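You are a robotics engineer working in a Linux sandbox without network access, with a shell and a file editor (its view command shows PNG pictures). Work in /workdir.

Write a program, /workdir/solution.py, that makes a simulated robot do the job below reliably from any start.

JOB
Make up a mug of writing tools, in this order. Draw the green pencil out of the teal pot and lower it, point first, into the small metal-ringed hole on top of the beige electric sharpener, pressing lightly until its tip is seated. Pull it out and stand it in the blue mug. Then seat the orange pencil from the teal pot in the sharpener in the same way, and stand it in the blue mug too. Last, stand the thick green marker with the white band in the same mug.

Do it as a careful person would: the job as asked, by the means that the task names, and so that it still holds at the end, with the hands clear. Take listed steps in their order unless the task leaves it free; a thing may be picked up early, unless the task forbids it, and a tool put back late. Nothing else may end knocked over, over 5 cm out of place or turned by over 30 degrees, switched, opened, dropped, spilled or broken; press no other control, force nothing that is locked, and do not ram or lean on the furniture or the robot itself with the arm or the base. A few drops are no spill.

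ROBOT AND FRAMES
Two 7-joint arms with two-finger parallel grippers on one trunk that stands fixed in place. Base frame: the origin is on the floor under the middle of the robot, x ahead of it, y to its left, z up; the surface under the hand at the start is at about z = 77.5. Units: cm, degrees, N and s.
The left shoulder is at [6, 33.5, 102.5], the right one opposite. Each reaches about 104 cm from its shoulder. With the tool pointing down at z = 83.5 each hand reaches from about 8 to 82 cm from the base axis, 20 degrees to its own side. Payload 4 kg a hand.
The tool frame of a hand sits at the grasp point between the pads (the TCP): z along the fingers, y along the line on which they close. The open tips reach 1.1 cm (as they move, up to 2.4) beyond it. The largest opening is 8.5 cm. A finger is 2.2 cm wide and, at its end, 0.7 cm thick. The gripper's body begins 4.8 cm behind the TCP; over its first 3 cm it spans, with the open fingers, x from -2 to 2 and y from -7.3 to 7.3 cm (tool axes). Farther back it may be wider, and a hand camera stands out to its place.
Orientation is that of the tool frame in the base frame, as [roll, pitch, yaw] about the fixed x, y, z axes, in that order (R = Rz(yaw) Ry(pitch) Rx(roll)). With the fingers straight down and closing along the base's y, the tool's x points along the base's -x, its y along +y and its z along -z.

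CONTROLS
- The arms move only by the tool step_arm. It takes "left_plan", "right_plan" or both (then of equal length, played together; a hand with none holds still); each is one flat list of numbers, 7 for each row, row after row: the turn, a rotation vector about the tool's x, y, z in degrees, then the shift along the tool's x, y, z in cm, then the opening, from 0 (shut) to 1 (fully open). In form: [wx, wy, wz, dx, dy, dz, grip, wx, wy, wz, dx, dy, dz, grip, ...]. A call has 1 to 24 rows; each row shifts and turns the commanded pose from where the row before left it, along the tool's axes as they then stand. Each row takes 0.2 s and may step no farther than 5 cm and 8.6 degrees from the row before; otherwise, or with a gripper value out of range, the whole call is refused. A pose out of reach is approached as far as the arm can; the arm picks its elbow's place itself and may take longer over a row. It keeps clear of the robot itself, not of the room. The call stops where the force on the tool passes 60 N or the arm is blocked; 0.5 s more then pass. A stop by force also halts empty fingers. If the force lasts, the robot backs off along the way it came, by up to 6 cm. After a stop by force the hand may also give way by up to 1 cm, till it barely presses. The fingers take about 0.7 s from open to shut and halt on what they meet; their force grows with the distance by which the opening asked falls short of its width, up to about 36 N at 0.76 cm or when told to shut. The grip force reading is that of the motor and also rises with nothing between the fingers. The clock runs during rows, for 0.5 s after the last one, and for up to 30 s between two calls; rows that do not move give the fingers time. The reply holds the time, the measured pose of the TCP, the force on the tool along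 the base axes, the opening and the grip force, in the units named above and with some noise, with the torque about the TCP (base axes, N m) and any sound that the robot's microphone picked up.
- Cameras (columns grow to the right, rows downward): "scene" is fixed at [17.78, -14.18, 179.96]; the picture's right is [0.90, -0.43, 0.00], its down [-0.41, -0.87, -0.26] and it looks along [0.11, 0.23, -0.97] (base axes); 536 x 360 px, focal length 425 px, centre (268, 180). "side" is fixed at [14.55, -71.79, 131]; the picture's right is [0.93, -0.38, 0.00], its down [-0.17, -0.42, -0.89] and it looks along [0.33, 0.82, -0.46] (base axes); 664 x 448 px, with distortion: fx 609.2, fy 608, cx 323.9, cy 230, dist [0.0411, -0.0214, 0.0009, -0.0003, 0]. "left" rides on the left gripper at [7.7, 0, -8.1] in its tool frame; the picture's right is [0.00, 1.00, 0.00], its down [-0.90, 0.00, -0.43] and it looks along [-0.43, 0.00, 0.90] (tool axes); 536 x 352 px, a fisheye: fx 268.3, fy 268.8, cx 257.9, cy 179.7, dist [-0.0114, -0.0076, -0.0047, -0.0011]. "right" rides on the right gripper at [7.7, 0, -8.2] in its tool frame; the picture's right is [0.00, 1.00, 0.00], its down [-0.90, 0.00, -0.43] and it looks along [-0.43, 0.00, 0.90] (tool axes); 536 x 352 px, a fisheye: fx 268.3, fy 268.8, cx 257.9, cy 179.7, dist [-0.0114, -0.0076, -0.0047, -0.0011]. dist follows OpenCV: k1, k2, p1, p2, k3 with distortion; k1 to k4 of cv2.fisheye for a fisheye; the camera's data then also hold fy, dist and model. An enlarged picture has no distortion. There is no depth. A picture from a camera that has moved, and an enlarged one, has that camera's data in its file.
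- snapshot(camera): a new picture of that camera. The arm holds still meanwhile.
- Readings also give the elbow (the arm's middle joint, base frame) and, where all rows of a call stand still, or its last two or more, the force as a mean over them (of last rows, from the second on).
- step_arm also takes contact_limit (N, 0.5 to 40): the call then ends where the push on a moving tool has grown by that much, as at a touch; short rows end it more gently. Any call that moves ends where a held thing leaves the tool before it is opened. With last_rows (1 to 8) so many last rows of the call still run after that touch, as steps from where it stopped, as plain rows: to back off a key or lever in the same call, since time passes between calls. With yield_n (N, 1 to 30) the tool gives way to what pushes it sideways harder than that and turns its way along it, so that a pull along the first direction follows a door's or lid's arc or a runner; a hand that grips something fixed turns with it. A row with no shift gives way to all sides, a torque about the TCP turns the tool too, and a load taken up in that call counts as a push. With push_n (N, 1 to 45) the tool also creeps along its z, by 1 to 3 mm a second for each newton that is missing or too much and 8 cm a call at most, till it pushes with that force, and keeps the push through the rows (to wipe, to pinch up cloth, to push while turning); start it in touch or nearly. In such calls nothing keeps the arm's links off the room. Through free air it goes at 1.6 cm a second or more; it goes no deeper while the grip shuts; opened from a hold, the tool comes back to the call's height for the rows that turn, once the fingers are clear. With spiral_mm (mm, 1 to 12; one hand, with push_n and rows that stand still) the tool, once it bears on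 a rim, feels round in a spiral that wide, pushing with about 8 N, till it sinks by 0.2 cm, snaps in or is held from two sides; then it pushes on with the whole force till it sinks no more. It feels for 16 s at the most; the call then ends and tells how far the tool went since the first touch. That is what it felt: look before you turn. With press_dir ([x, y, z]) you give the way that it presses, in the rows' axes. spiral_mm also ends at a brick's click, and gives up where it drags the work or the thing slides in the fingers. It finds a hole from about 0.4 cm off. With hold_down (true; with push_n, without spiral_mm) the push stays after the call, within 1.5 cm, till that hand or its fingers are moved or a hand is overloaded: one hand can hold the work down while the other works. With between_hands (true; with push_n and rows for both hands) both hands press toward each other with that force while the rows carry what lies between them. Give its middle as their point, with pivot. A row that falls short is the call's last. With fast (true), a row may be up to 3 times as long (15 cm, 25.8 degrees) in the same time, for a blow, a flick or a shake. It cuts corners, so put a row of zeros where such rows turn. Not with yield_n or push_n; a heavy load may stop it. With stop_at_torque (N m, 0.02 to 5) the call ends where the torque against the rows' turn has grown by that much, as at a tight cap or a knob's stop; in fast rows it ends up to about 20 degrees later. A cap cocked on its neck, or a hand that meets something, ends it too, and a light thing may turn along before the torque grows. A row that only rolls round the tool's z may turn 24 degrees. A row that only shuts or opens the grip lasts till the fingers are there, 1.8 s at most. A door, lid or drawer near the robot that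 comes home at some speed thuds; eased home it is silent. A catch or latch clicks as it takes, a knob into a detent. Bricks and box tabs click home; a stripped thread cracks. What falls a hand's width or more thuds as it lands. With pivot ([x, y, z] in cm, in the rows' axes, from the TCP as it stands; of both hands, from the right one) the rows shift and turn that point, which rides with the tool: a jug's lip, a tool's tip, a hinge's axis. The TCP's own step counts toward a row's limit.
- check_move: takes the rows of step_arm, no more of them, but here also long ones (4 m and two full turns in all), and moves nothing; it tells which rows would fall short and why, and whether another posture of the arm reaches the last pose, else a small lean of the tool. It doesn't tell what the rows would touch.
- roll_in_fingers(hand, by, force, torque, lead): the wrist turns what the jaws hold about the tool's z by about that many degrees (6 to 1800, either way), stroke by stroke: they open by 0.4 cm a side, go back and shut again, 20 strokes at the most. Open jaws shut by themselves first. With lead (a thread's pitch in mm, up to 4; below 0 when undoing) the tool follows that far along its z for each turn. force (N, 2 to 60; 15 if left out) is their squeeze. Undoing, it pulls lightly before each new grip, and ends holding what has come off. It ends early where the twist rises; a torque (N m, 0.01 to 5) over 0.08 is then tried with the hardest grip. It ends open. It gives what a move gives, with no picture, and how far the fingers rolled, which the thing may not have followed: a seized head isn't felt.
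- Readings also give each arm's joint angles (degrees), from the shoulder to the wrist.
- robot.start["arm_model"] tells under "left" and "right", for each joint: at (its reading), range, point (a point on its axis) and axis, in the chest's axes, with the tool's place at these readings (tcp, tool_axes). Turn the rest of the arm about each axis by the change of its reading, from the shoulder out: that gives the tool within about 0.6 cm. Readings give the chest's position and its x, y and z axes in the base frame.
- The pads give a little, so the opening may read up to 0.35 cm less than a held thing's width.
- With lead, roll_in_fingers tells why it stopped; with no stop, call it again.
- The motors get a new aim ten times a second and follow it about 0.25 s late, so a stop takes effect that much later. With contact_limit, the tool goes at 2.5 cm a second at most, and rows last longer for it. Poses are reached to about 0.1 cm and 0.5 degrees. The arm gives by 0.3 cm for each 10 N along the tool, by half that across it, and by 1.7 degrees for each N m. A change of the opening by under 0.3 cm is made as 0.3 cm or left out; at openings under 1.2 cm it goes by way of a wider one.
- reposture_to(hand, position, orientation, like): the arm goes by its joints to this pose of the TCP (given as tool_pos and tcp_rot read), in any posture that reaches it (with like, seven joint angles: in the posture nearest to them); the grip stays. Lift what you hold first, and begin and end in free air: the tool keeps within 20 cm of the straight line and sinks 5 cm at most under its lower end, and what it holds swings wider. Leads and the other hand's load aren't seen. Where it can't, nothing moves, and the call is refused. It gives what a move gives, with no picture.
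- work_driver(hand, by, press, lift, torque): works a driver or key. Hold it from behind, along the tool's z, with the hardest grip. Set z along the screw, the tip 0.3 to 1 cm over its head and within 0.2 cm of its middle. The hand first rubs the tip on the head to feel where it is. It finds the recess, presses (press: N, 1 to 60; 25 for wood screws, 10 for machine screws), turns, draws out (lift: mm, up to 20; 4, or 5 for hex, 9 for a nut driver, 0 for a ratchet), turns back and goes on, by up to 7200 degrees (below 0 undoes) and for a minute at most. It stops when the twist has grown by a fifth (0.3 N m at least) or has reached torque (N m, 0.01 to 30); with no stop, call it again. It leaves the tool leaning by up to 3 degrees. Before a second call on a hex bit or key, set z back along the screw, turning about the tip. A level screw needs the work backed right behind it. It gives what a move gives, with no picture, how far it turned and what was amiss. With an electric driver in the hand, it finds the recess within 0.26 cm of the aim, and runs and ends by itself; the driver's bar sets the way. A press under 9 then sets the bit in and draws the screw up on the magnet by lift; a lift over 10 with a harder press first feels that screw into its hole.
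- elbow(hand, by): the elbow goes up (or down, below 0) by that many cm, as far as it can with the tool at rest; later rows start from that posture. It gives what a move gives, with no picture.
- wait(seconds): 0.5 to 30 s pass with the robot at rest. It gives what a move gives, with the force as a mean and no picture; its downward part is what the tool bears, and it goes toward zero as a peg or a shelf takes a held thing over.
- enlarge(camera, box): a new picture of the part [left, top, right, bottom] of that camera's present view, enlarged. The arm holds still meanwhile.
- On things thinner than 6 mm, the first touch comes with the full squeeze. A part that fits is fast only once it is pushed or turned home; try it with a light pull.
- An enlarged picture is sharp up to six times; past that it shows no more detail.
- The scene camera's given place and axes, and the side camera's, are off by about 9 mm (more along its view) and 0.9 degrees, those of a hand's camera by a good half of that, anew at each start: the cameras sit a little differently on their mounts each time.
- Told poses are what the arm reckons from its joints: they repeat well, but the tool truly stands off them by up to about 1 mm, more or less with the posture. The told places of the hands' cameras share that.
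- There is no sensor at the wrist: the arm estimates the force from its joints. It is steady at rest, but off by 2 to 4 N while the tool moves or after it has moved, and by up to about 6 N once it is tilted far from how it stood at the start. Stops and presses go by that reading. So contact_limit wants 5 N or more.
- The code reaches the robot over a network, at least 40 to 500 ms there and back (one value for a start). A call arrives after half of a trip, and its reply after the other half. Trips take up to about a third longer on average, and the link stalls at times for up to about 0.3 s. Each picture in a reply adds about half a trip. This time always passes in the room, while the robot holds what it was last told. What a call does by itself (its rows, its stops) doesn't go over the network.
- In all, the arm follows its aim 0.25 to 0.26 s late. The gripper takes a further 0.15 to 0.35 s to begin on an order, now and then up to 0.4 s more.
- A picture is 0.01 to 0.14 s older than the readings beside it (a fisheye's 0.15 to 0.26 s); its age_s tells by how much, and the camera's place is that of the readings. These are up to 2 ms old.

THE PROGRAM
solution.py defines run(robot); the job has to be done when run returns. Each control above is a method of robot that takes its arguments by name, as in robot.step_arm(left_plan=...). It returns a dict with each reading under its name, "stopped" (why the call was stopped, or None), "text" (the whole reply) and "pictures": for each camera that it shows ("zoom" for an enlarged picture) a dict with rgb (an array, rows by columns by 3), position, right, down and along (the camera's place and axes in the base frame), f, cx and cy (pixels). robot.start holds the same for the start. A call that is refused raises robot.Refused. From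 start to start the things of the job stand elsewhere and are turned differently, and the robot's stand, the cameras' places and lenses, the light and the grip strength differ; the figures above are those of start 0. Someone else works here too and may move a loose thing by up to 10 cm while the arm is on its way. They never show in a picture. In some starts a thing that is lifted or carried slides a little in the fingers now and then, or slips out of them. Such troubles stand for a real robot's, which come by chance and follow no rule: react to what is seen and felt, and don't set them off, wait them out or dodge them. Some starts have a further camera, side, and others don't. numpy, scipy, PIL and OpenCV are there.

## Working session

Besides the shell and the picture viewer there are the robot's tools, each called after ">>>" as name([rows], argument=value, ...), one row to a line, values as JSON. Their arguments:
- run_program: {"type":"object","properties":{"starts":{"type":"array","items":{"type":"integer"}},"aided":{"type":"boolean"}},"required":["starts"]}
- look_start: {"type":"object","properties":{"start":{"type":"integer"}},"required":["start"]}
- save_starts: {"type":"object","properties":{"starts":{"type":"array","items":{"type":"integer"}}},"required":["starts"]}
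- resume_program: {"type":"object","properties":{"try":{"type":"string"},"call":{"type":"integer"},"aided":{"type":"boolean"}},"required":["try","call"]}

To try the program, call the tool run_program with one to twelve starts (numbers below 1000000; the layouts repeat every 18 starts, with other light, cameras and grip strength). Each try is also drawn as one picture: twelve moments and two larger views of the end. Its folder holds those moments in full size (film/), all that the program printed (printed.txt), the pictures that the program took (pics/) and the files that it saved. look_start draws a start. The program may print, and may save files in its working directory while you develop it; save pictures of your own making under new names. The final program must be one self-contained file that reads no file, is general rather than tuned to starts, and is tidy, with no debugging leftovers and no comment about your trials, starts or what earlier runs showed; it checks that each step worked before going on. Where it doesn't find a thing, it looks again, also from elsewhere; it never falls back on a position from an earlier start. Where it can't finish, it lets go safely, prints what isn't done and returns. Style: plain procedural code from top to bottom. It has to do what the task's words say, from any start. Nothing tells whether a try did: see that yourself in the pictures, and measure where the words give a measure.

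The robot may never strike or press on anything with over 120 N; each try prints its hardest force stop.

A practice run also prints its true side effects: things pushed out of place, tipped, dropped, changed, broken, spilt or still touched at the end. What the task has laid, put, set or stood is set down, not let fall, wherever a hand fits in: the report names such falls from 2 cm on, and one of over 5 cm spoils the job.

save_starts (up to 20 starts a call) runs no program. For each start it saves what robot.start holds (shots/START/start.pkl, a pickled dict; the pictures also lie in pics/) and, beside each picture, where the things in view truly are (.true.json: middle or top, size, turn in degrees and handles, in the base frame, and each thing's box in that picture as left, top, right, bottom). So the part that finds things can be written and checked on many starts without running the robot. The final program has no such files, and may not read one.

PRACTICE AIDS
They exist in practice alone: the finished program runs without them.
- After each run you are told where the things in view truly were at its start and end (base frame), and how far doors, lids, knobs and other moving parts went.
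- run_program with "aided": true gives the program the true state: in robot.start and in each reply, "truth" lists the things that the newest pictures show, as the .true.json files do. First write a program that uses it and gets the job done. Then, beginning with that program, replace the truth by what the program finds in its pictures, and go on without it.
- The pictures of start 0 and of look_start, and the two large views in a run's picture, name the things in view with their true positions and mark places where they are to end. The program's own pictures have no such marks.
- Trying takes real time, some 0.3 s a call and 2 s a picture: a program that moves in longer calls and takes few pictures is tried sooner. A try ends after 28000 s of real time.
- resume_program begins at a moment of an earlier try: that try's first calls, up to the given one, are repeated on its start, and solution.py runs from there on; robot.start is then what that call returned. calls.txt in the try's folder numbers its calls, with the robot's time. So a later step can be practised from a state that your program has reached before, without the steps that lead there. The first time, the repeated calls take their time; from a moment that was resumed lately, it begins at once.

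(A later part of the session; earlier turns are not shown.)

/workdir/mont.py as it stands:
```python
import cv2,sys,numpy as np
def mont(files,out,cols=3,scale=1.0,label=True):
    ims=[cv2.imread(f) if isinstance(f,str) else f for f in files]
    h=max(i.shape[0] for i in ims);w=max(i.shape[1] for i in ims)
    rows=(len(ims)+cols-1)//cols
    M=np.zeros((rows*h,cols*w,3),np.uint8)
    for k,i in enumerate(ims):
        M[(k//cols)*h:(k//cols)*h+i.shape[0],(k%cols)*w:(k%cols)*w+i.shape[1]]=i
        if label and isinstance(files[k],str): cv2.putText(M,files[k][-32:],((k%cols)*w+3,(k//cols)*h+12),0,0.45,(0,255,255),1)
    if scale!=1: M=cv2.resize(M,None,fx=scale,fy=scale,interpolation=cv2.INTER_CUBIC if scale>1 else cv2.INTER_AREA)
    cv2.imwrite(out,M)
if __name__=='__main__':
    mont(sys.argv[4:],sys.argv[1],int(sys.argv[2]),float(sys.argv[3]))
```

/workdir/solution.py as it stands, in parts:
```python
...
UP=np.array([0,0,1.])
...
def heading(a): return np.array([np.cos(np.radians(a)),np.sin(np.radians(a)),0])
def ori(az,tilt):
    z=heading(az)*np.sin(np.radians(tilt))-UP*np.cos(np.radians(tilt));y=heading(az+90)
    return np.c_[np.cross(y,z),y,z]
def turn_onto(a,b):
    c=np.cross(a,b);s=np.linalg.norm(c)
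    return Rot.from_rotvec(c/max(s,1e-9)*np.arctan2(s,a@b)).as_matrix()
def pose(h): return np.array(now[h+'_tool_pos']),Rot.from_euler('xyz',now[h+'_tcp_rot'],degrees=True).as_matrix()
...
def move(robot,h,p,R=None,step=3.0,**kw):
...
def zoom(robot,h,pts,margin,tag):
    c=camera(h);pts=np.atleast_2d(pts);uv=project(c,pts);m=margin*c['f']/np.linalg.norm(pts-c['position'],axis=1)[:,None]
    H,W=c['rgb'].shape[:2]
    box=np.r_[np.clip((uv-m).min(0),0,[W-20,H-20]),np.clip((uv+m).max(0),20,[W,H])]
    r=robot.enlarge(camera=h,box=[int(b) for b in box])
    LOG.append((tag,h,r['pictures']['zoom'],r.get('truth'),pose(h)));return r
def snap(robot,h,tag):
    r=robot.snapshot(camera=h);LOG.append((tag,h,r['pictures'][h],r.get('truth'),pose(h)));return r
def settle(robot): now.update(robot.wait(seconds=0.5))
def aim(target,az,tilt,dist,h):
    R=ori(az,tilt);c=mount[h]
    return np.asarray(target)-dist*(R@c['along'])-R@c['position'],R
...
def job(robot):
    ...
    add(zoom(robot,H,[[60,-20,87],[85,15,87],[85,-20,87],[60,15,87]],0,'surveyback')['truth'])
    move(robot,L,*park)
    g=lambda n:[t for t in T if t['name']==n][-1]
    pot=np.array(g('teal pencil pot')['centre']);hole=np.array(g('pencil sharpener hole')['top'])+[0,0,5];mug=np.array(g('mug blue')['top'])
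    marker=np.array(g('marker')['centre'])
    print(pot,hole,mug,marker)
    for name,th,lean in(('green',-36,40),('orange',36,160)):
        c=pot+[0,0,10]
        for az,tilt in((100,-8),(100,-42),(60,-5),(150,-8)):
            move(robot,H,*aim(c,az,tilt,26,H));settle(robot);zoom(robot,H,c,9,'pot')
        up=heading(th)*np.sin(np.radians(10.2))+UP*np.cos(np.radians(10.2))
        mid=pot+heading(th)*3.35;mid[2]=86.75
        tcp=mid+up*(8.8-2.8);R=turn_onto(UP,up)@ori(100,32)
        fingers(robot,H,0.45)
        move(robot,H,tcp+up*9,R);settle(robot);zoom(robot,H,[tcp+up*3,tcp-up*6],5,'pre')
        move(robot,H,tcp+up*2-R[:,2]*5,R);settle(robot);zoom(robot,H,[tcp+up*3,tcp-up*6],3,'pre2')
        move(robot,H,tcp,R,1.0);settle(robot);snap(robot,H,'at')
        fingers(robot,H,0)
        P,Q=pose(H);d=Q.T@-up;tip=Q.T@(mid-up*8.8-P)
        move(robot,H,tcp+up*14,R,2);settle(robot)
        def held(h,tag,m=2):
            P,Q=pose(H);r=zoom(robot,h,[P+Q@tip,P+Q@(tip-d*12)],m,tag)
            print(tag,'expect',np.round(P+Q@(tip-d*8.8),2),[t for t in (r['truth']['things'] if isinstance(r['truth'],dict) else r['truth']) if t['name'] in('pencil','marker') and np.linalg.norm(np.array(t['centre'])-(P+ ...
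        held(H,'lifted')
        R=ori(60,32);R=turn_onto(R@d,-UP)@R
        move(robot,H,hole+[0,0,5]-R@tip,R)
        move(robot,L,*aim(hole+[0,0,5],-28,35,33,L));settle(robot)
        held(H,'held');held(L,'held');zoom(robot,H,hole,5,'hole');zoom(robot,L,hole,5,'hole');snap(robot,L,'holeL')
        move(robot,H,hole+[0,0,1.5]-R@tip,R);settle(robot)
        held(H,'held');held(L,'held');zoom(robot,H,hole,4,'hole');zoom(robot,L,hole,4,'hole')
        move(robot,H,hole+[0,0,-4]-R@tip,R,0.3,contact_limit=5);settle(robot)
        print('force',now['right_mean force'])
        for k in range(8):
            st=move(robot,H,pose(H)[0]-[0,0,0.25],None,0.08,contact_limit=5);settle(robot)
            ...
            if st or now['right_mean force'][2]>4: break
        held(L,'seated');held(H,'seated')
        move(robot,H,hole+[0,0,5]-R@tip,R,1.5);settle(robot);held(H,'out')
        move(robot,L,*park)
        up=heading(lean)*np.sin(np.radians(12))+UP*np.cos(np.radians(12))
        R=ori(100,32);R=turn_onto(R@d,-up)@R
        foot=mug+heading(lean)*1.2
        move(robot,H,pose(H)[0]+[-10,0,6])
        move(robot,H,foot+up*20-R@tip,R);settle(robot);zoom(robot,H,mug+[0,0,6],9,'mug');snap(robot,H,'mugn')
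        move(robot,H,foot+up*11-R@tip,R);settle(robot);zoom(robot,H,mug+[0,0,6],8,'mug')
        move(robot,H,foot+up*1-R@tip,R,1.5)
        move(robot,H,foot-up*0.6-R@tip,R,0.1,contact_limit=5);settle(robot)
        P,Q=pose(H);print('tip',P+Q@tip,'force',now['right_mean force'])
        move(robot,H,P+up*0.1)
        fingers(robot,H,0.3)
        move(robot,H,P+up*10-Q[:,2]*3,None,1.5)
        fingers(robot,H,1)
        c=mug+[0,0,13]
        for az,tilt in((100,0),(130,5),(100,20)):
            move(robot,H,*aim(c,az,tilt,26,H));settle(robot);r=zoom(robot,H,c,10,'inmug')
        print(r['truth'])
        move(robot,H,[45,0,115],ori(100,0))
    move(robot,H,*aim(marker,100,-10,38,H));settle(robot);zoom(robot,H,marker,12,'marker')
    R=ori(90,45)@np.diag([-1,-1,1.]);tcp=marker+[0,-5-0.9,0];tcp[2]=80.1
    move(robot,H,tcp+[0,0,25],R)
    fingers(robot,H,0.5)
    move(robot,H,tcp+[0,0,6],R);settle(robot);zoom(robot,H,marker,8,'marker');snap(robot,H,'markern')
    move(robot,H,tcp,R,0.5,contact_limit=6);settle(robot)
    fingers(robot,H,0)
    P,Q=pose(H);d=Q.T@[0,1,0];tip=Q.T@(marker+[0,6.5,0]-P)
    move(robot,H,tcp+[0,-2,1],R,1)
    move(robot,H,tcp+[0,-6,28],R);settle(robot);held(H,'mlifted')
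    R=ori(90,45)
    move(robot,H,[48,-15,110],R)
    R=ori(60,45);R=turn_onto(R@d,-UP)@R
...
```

View /workdir/runs/003_start0/film.png

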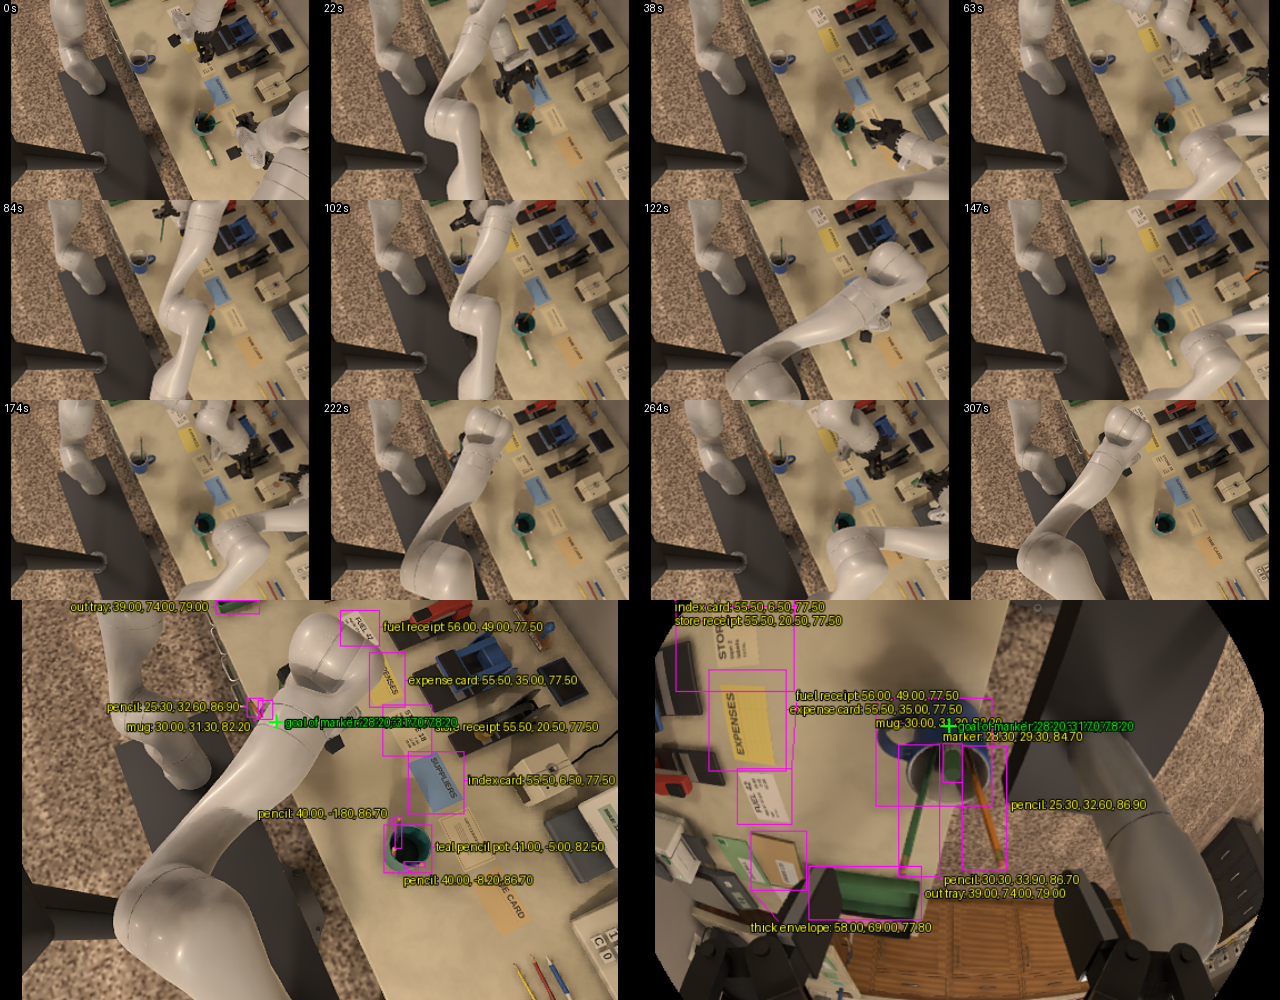

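```bash
cd /workdir; cat > showlog.py <<'E'
import pickle,sys,cv2,numpy as np
from mont import mont
def load(r): return pickle.load(open(f'/workdir/runs/{r}/log.pkl','rb'))
if __name__=='__main__':
    L=load(sys.argv[1]);tags=sys.argv[4:]
    ims=[]
    for i,e in enumerate(L):
        if e[0] in tags or str(i) in tags:
            im=e[2]['rgb'][:,:,::-1].copy();cv2.putText(im,f'{i} {e[0]} {e[1]} f{e[2]["f"]:.0f}',(3,16),0,0.6,(0,255,255),2);ims.append(im)
    mont(ims,'v/a.png',int(sys.argv[2]),float(sys.argv[3]))
    print([(i,e[0]) for i,e in enumerate(L)])
E
python3 showlog.py 003_start0 4 0.9 12 13 14 15 16 17 18 19 20 21 45 46
```

```text
[(0, 'survey'), (1, 'survey'), (2, 'survey'), (3, 'surveyback'), (4, 'pot'), (5, 'pot'), (6, 'pot'), (7, 'pot'), (8, 'pre'), (9, 'pre2'), (10, 'at'), (11, 'lifted'), (12, 'held'), (13, 'held'), (14, 'hole'), (15, 'hole'), (16, 'holeL'), (17, 'held'), (18, 'held'), (19, 'hole'), (20, 'hole'), (21, 'seated'), (22, 'seated'), (23, 'out'), (24, 'mug'), (25, 'mugn'), (26, 'mug'), (27, 'inmug'), (28, 'inmug'), (29, 'inmug'), (30, 'pot'), (31, 'pot'), (32, 'pot'), (33, 'pot'), (34, 'pre'), (35, 'pre2'), (36, 'at'), (37, 'lifted'), (38, 'held'), (39, 'held'), (40, 'hole'), (41, 'hole'), (42, 'holeL'), (43, 'held'), (44, 'held'), (45, 'hole'), (46, 'hole'), (47, 'seated'), (48, 'seated'), (49, 'out'), (50, 'mug'), (51, 'mugn'), (52, 'mug'), (53, 'inmug'), (54, 'inmug'), (55, 'inmug'), (56, 'marker'), (57, 'marker'), (58, 'markern'), (59, 'mlifted'), (60, 'mheld'), (61, 'mheld'), (62, 'mug'), (63, 'mugn'), (64, 'mug'), (65, 'inmug'), (66, 'inmug'), (67, 'inmug')]
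```

View /workdir/v/a.png

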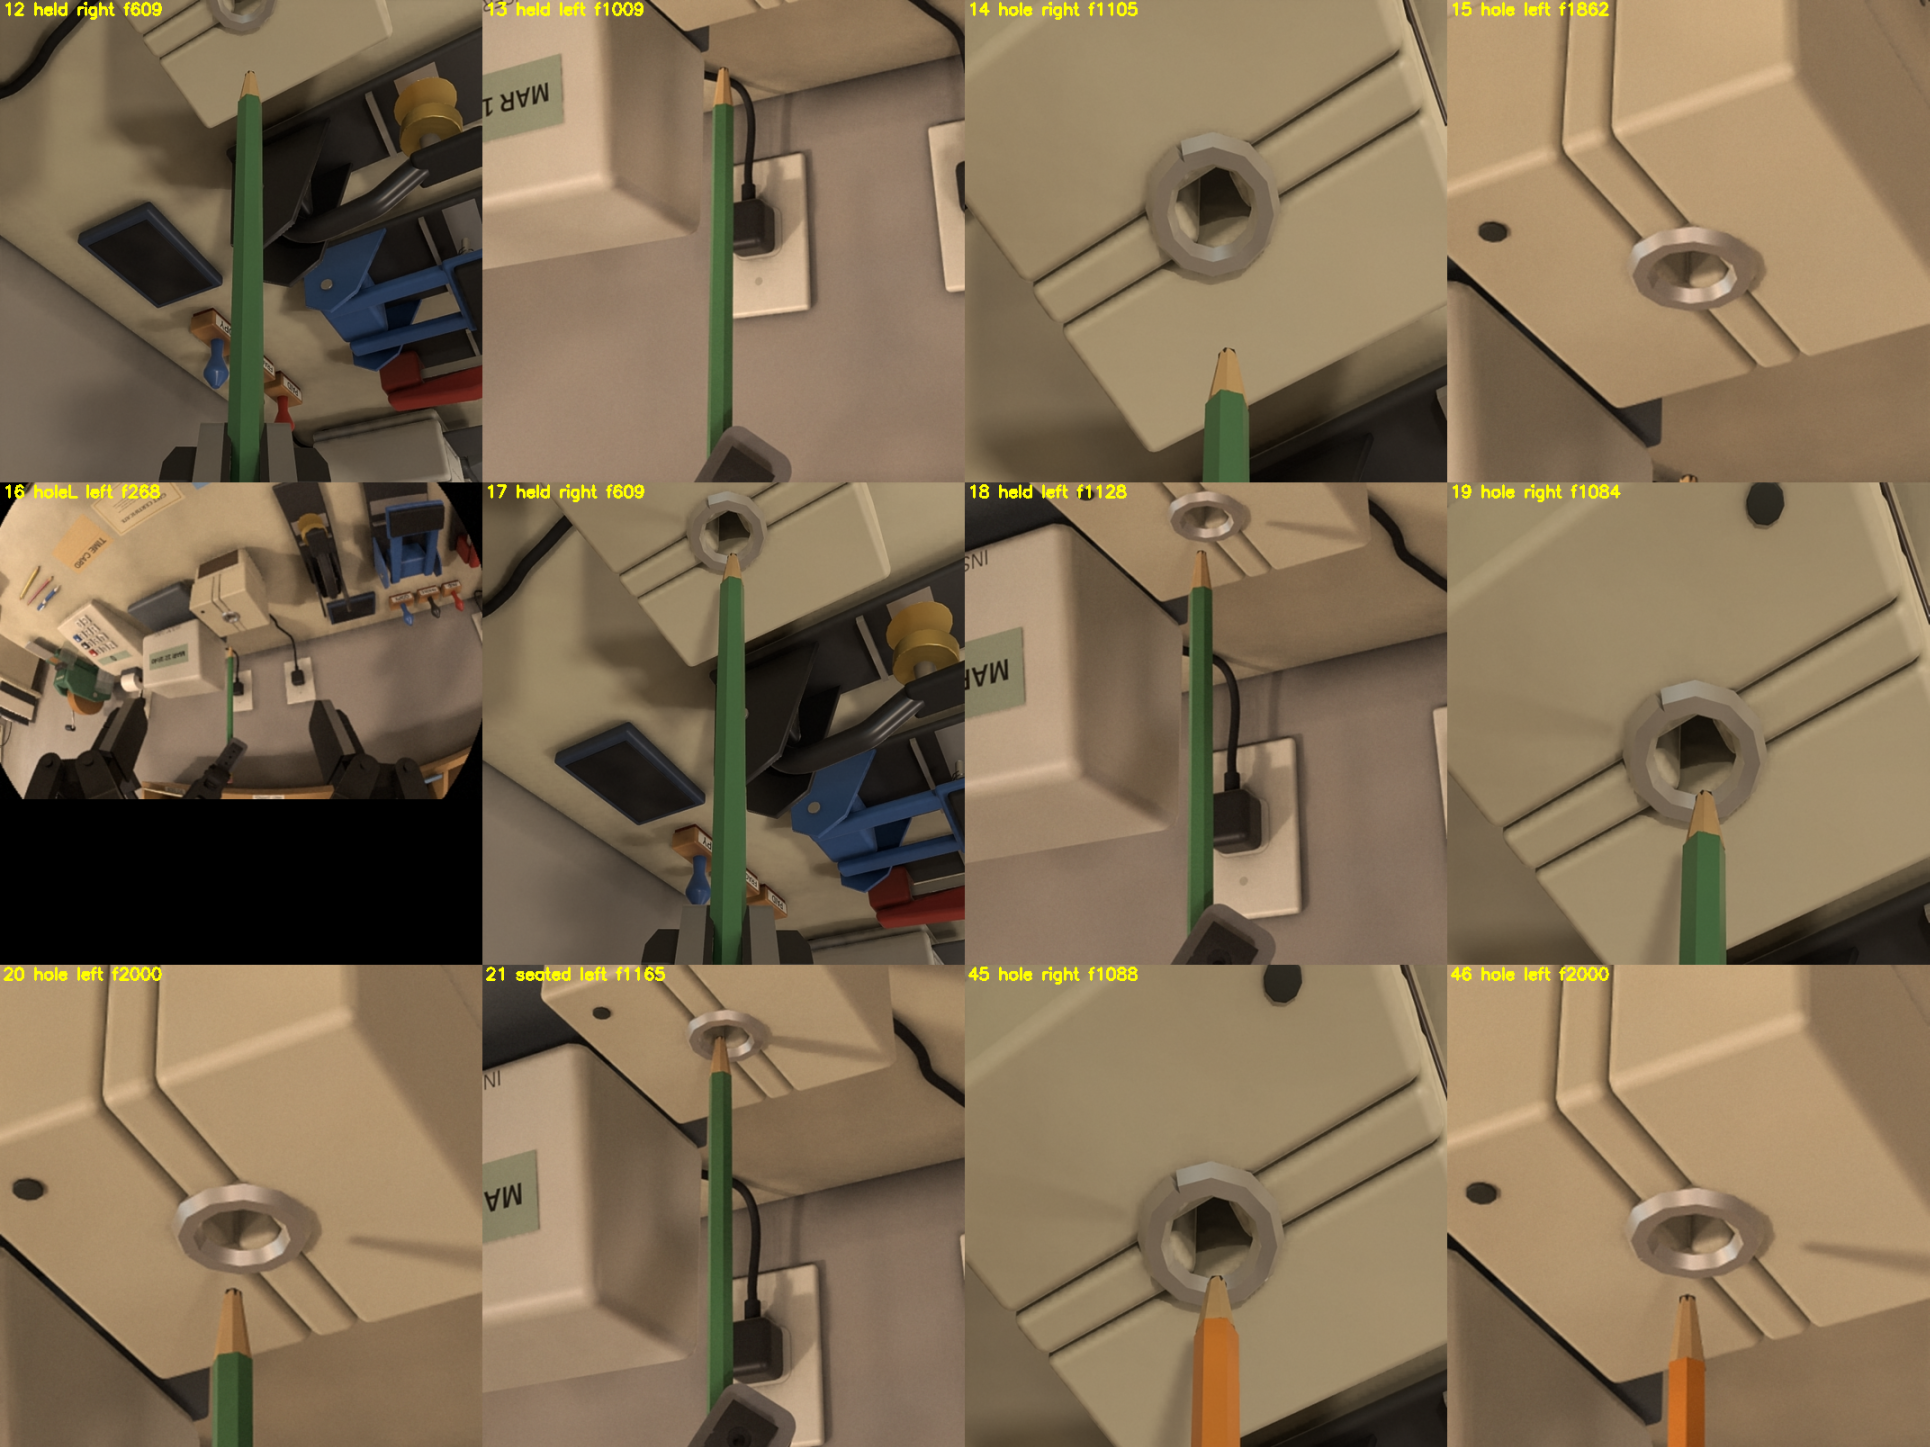

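```bash
cd /workdir; python3 showlog.py 003_start0 5 0.7 1 3 4 5 6 7 8 9 10 11 24 26 50 52 53 56 57 58 59 60 61 62 64 65 67 >/dev/null
```

```text
(no output)
```

View /workdir/v/a.png

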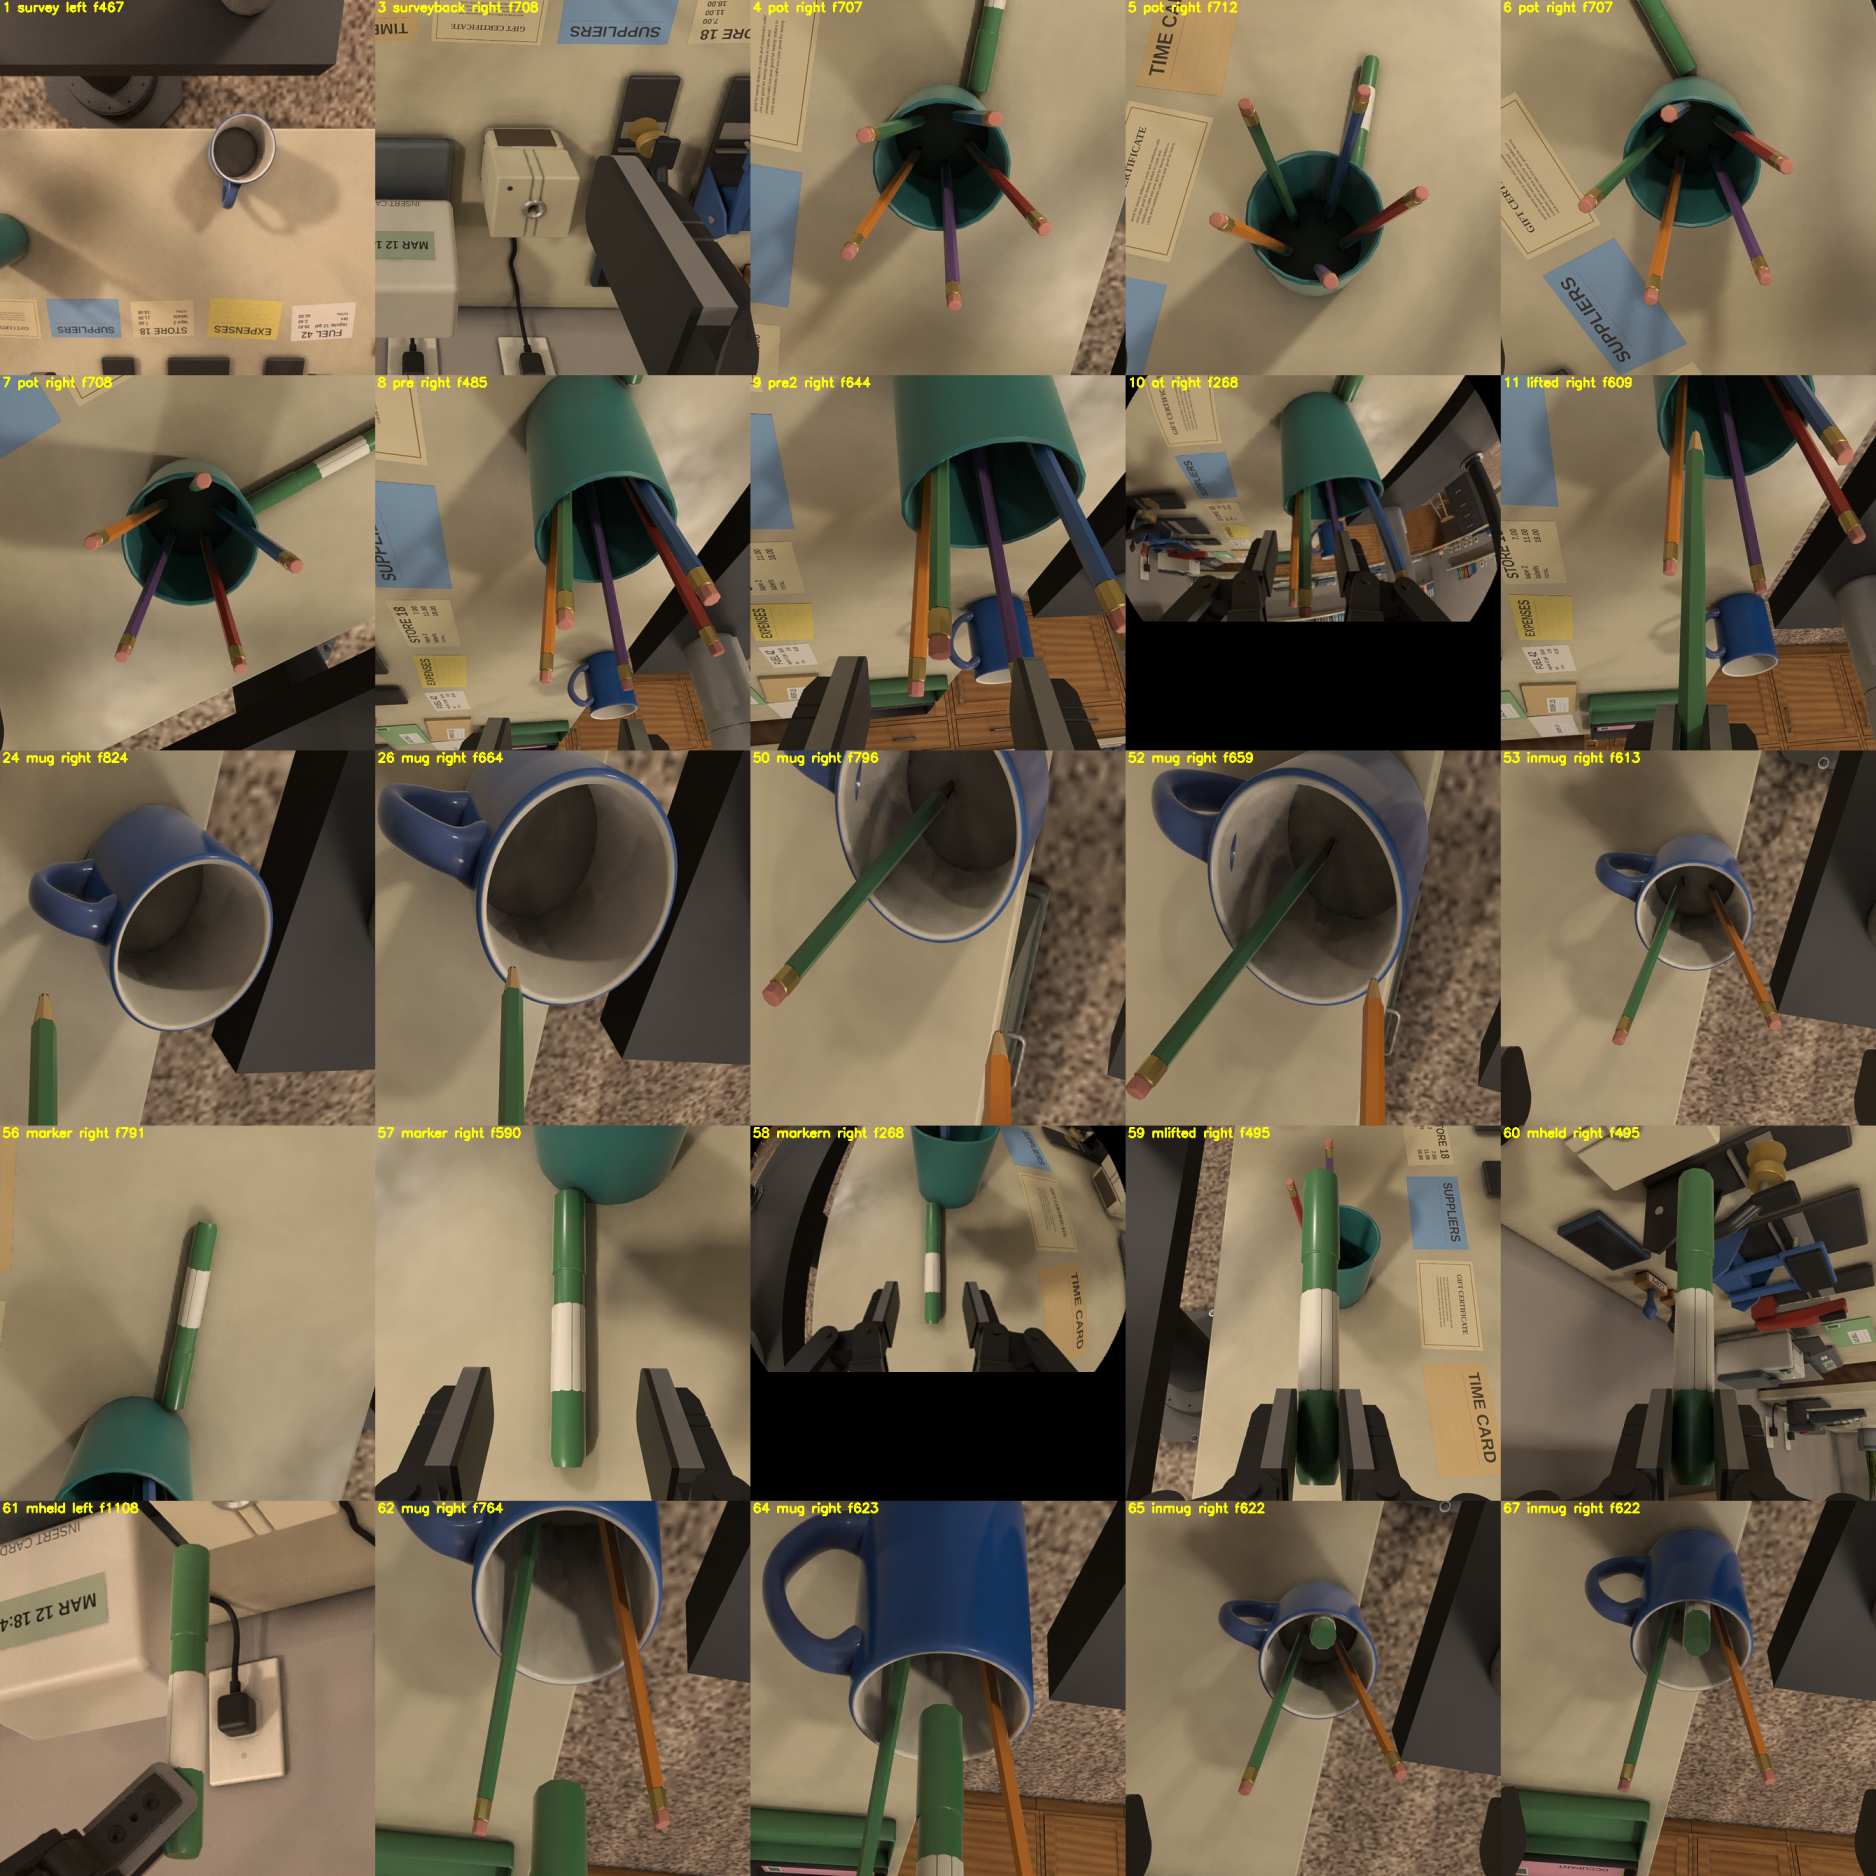

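```bash
cd /workdir; python3 - <<'E'
s=open('solution.py').read()
s=s.replace("""    LOG.append((tag,h,r['pictures']['zoom'],r.get('truth'),pose(h)));return r""","""    LOG.append((tag,h,r['pictures']['zoom'],r.get('truth'),pose(h)));T.extend(r['truth']);return r""")
s=s.replace("LOG=[]","LOG=[];T=[]").replace("    T=[]\n","")
s=s.replace("""        for az,tilt in((100,0),(130,5),(100,20)):
            move(robot,H,*aim(c,az,tilt,26,H));settle(robot);r=zoom(robot,H,c,10,'inmug')
        print(r['truth'])
        move(robot,H,[45,0,115],ori(100,0))""","""        move(robot,H,pose(H)[0]+[0,0,8])
        move(robot,H,*aim(c,100,20,33,H));settle(robot);r=zoom(robot,H,c,10,'inmug')
        move(robot,H,[45,-5,115],ori(100,0))""")
s=s.replace("""    for az,tilt in((100,0),(130,5),(100,20)):
        move(robot,H,*aim(c,az,tilt,26,H));settle(robot);r=zoom(robot,H,c,10,'inmug')
    print(r['truth'])""","""    move(robot,H,*aim(c,100,20,33,H));settle(robot);r=zoom(robot,H,c,10,'inmug')""")
s=s.replace("for az,tilt in((100,-8),(100,-42),(60,-5),(150,-8)):","for az,tilt in((100,-8),(60,-5),(150,-8)):")
s=s.replace("""        up=heading(th)*""","""        pot=np.array(g('teal pencil pot')['centre']);print('pot now',pot)
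        up=heading(th)*""")
s=s.replace("""zoom(robot,H,mug+[0,0,6],9,'mug');snap(robot,H,'mugn')""","""zoom(robot,H,mug+[0,0,6],9,'mug');T.extend(snap(robot,H,'mugn')['truth']);m2=np.array(g('mug blue')['top']);print('mug now',m2,m2-mug);foot=foot+m2-mug;mug=m2""")
s=s.replace("""zoom(robot,H,marker,12,'marker')
""","""zoom(robot,H,marker,12,'marker');print(g('marker'));marker=np.array(g('marker')['centre'])
""")
s=s.replace("""snap(robot,H,'markern')""","""snap(robot,H,'markern');print(g('marker'))""")
s=s.replace("""        R=ori(60,32);R=turn_onto(R@d,-UP)@R
""","""        R=ori(60,32);R=turn_onto(R@d,-UP)@R
""")
open('solution.py','w').write(s)
E
cp solution.py aided_v1.py
```

```text
(no output)
```

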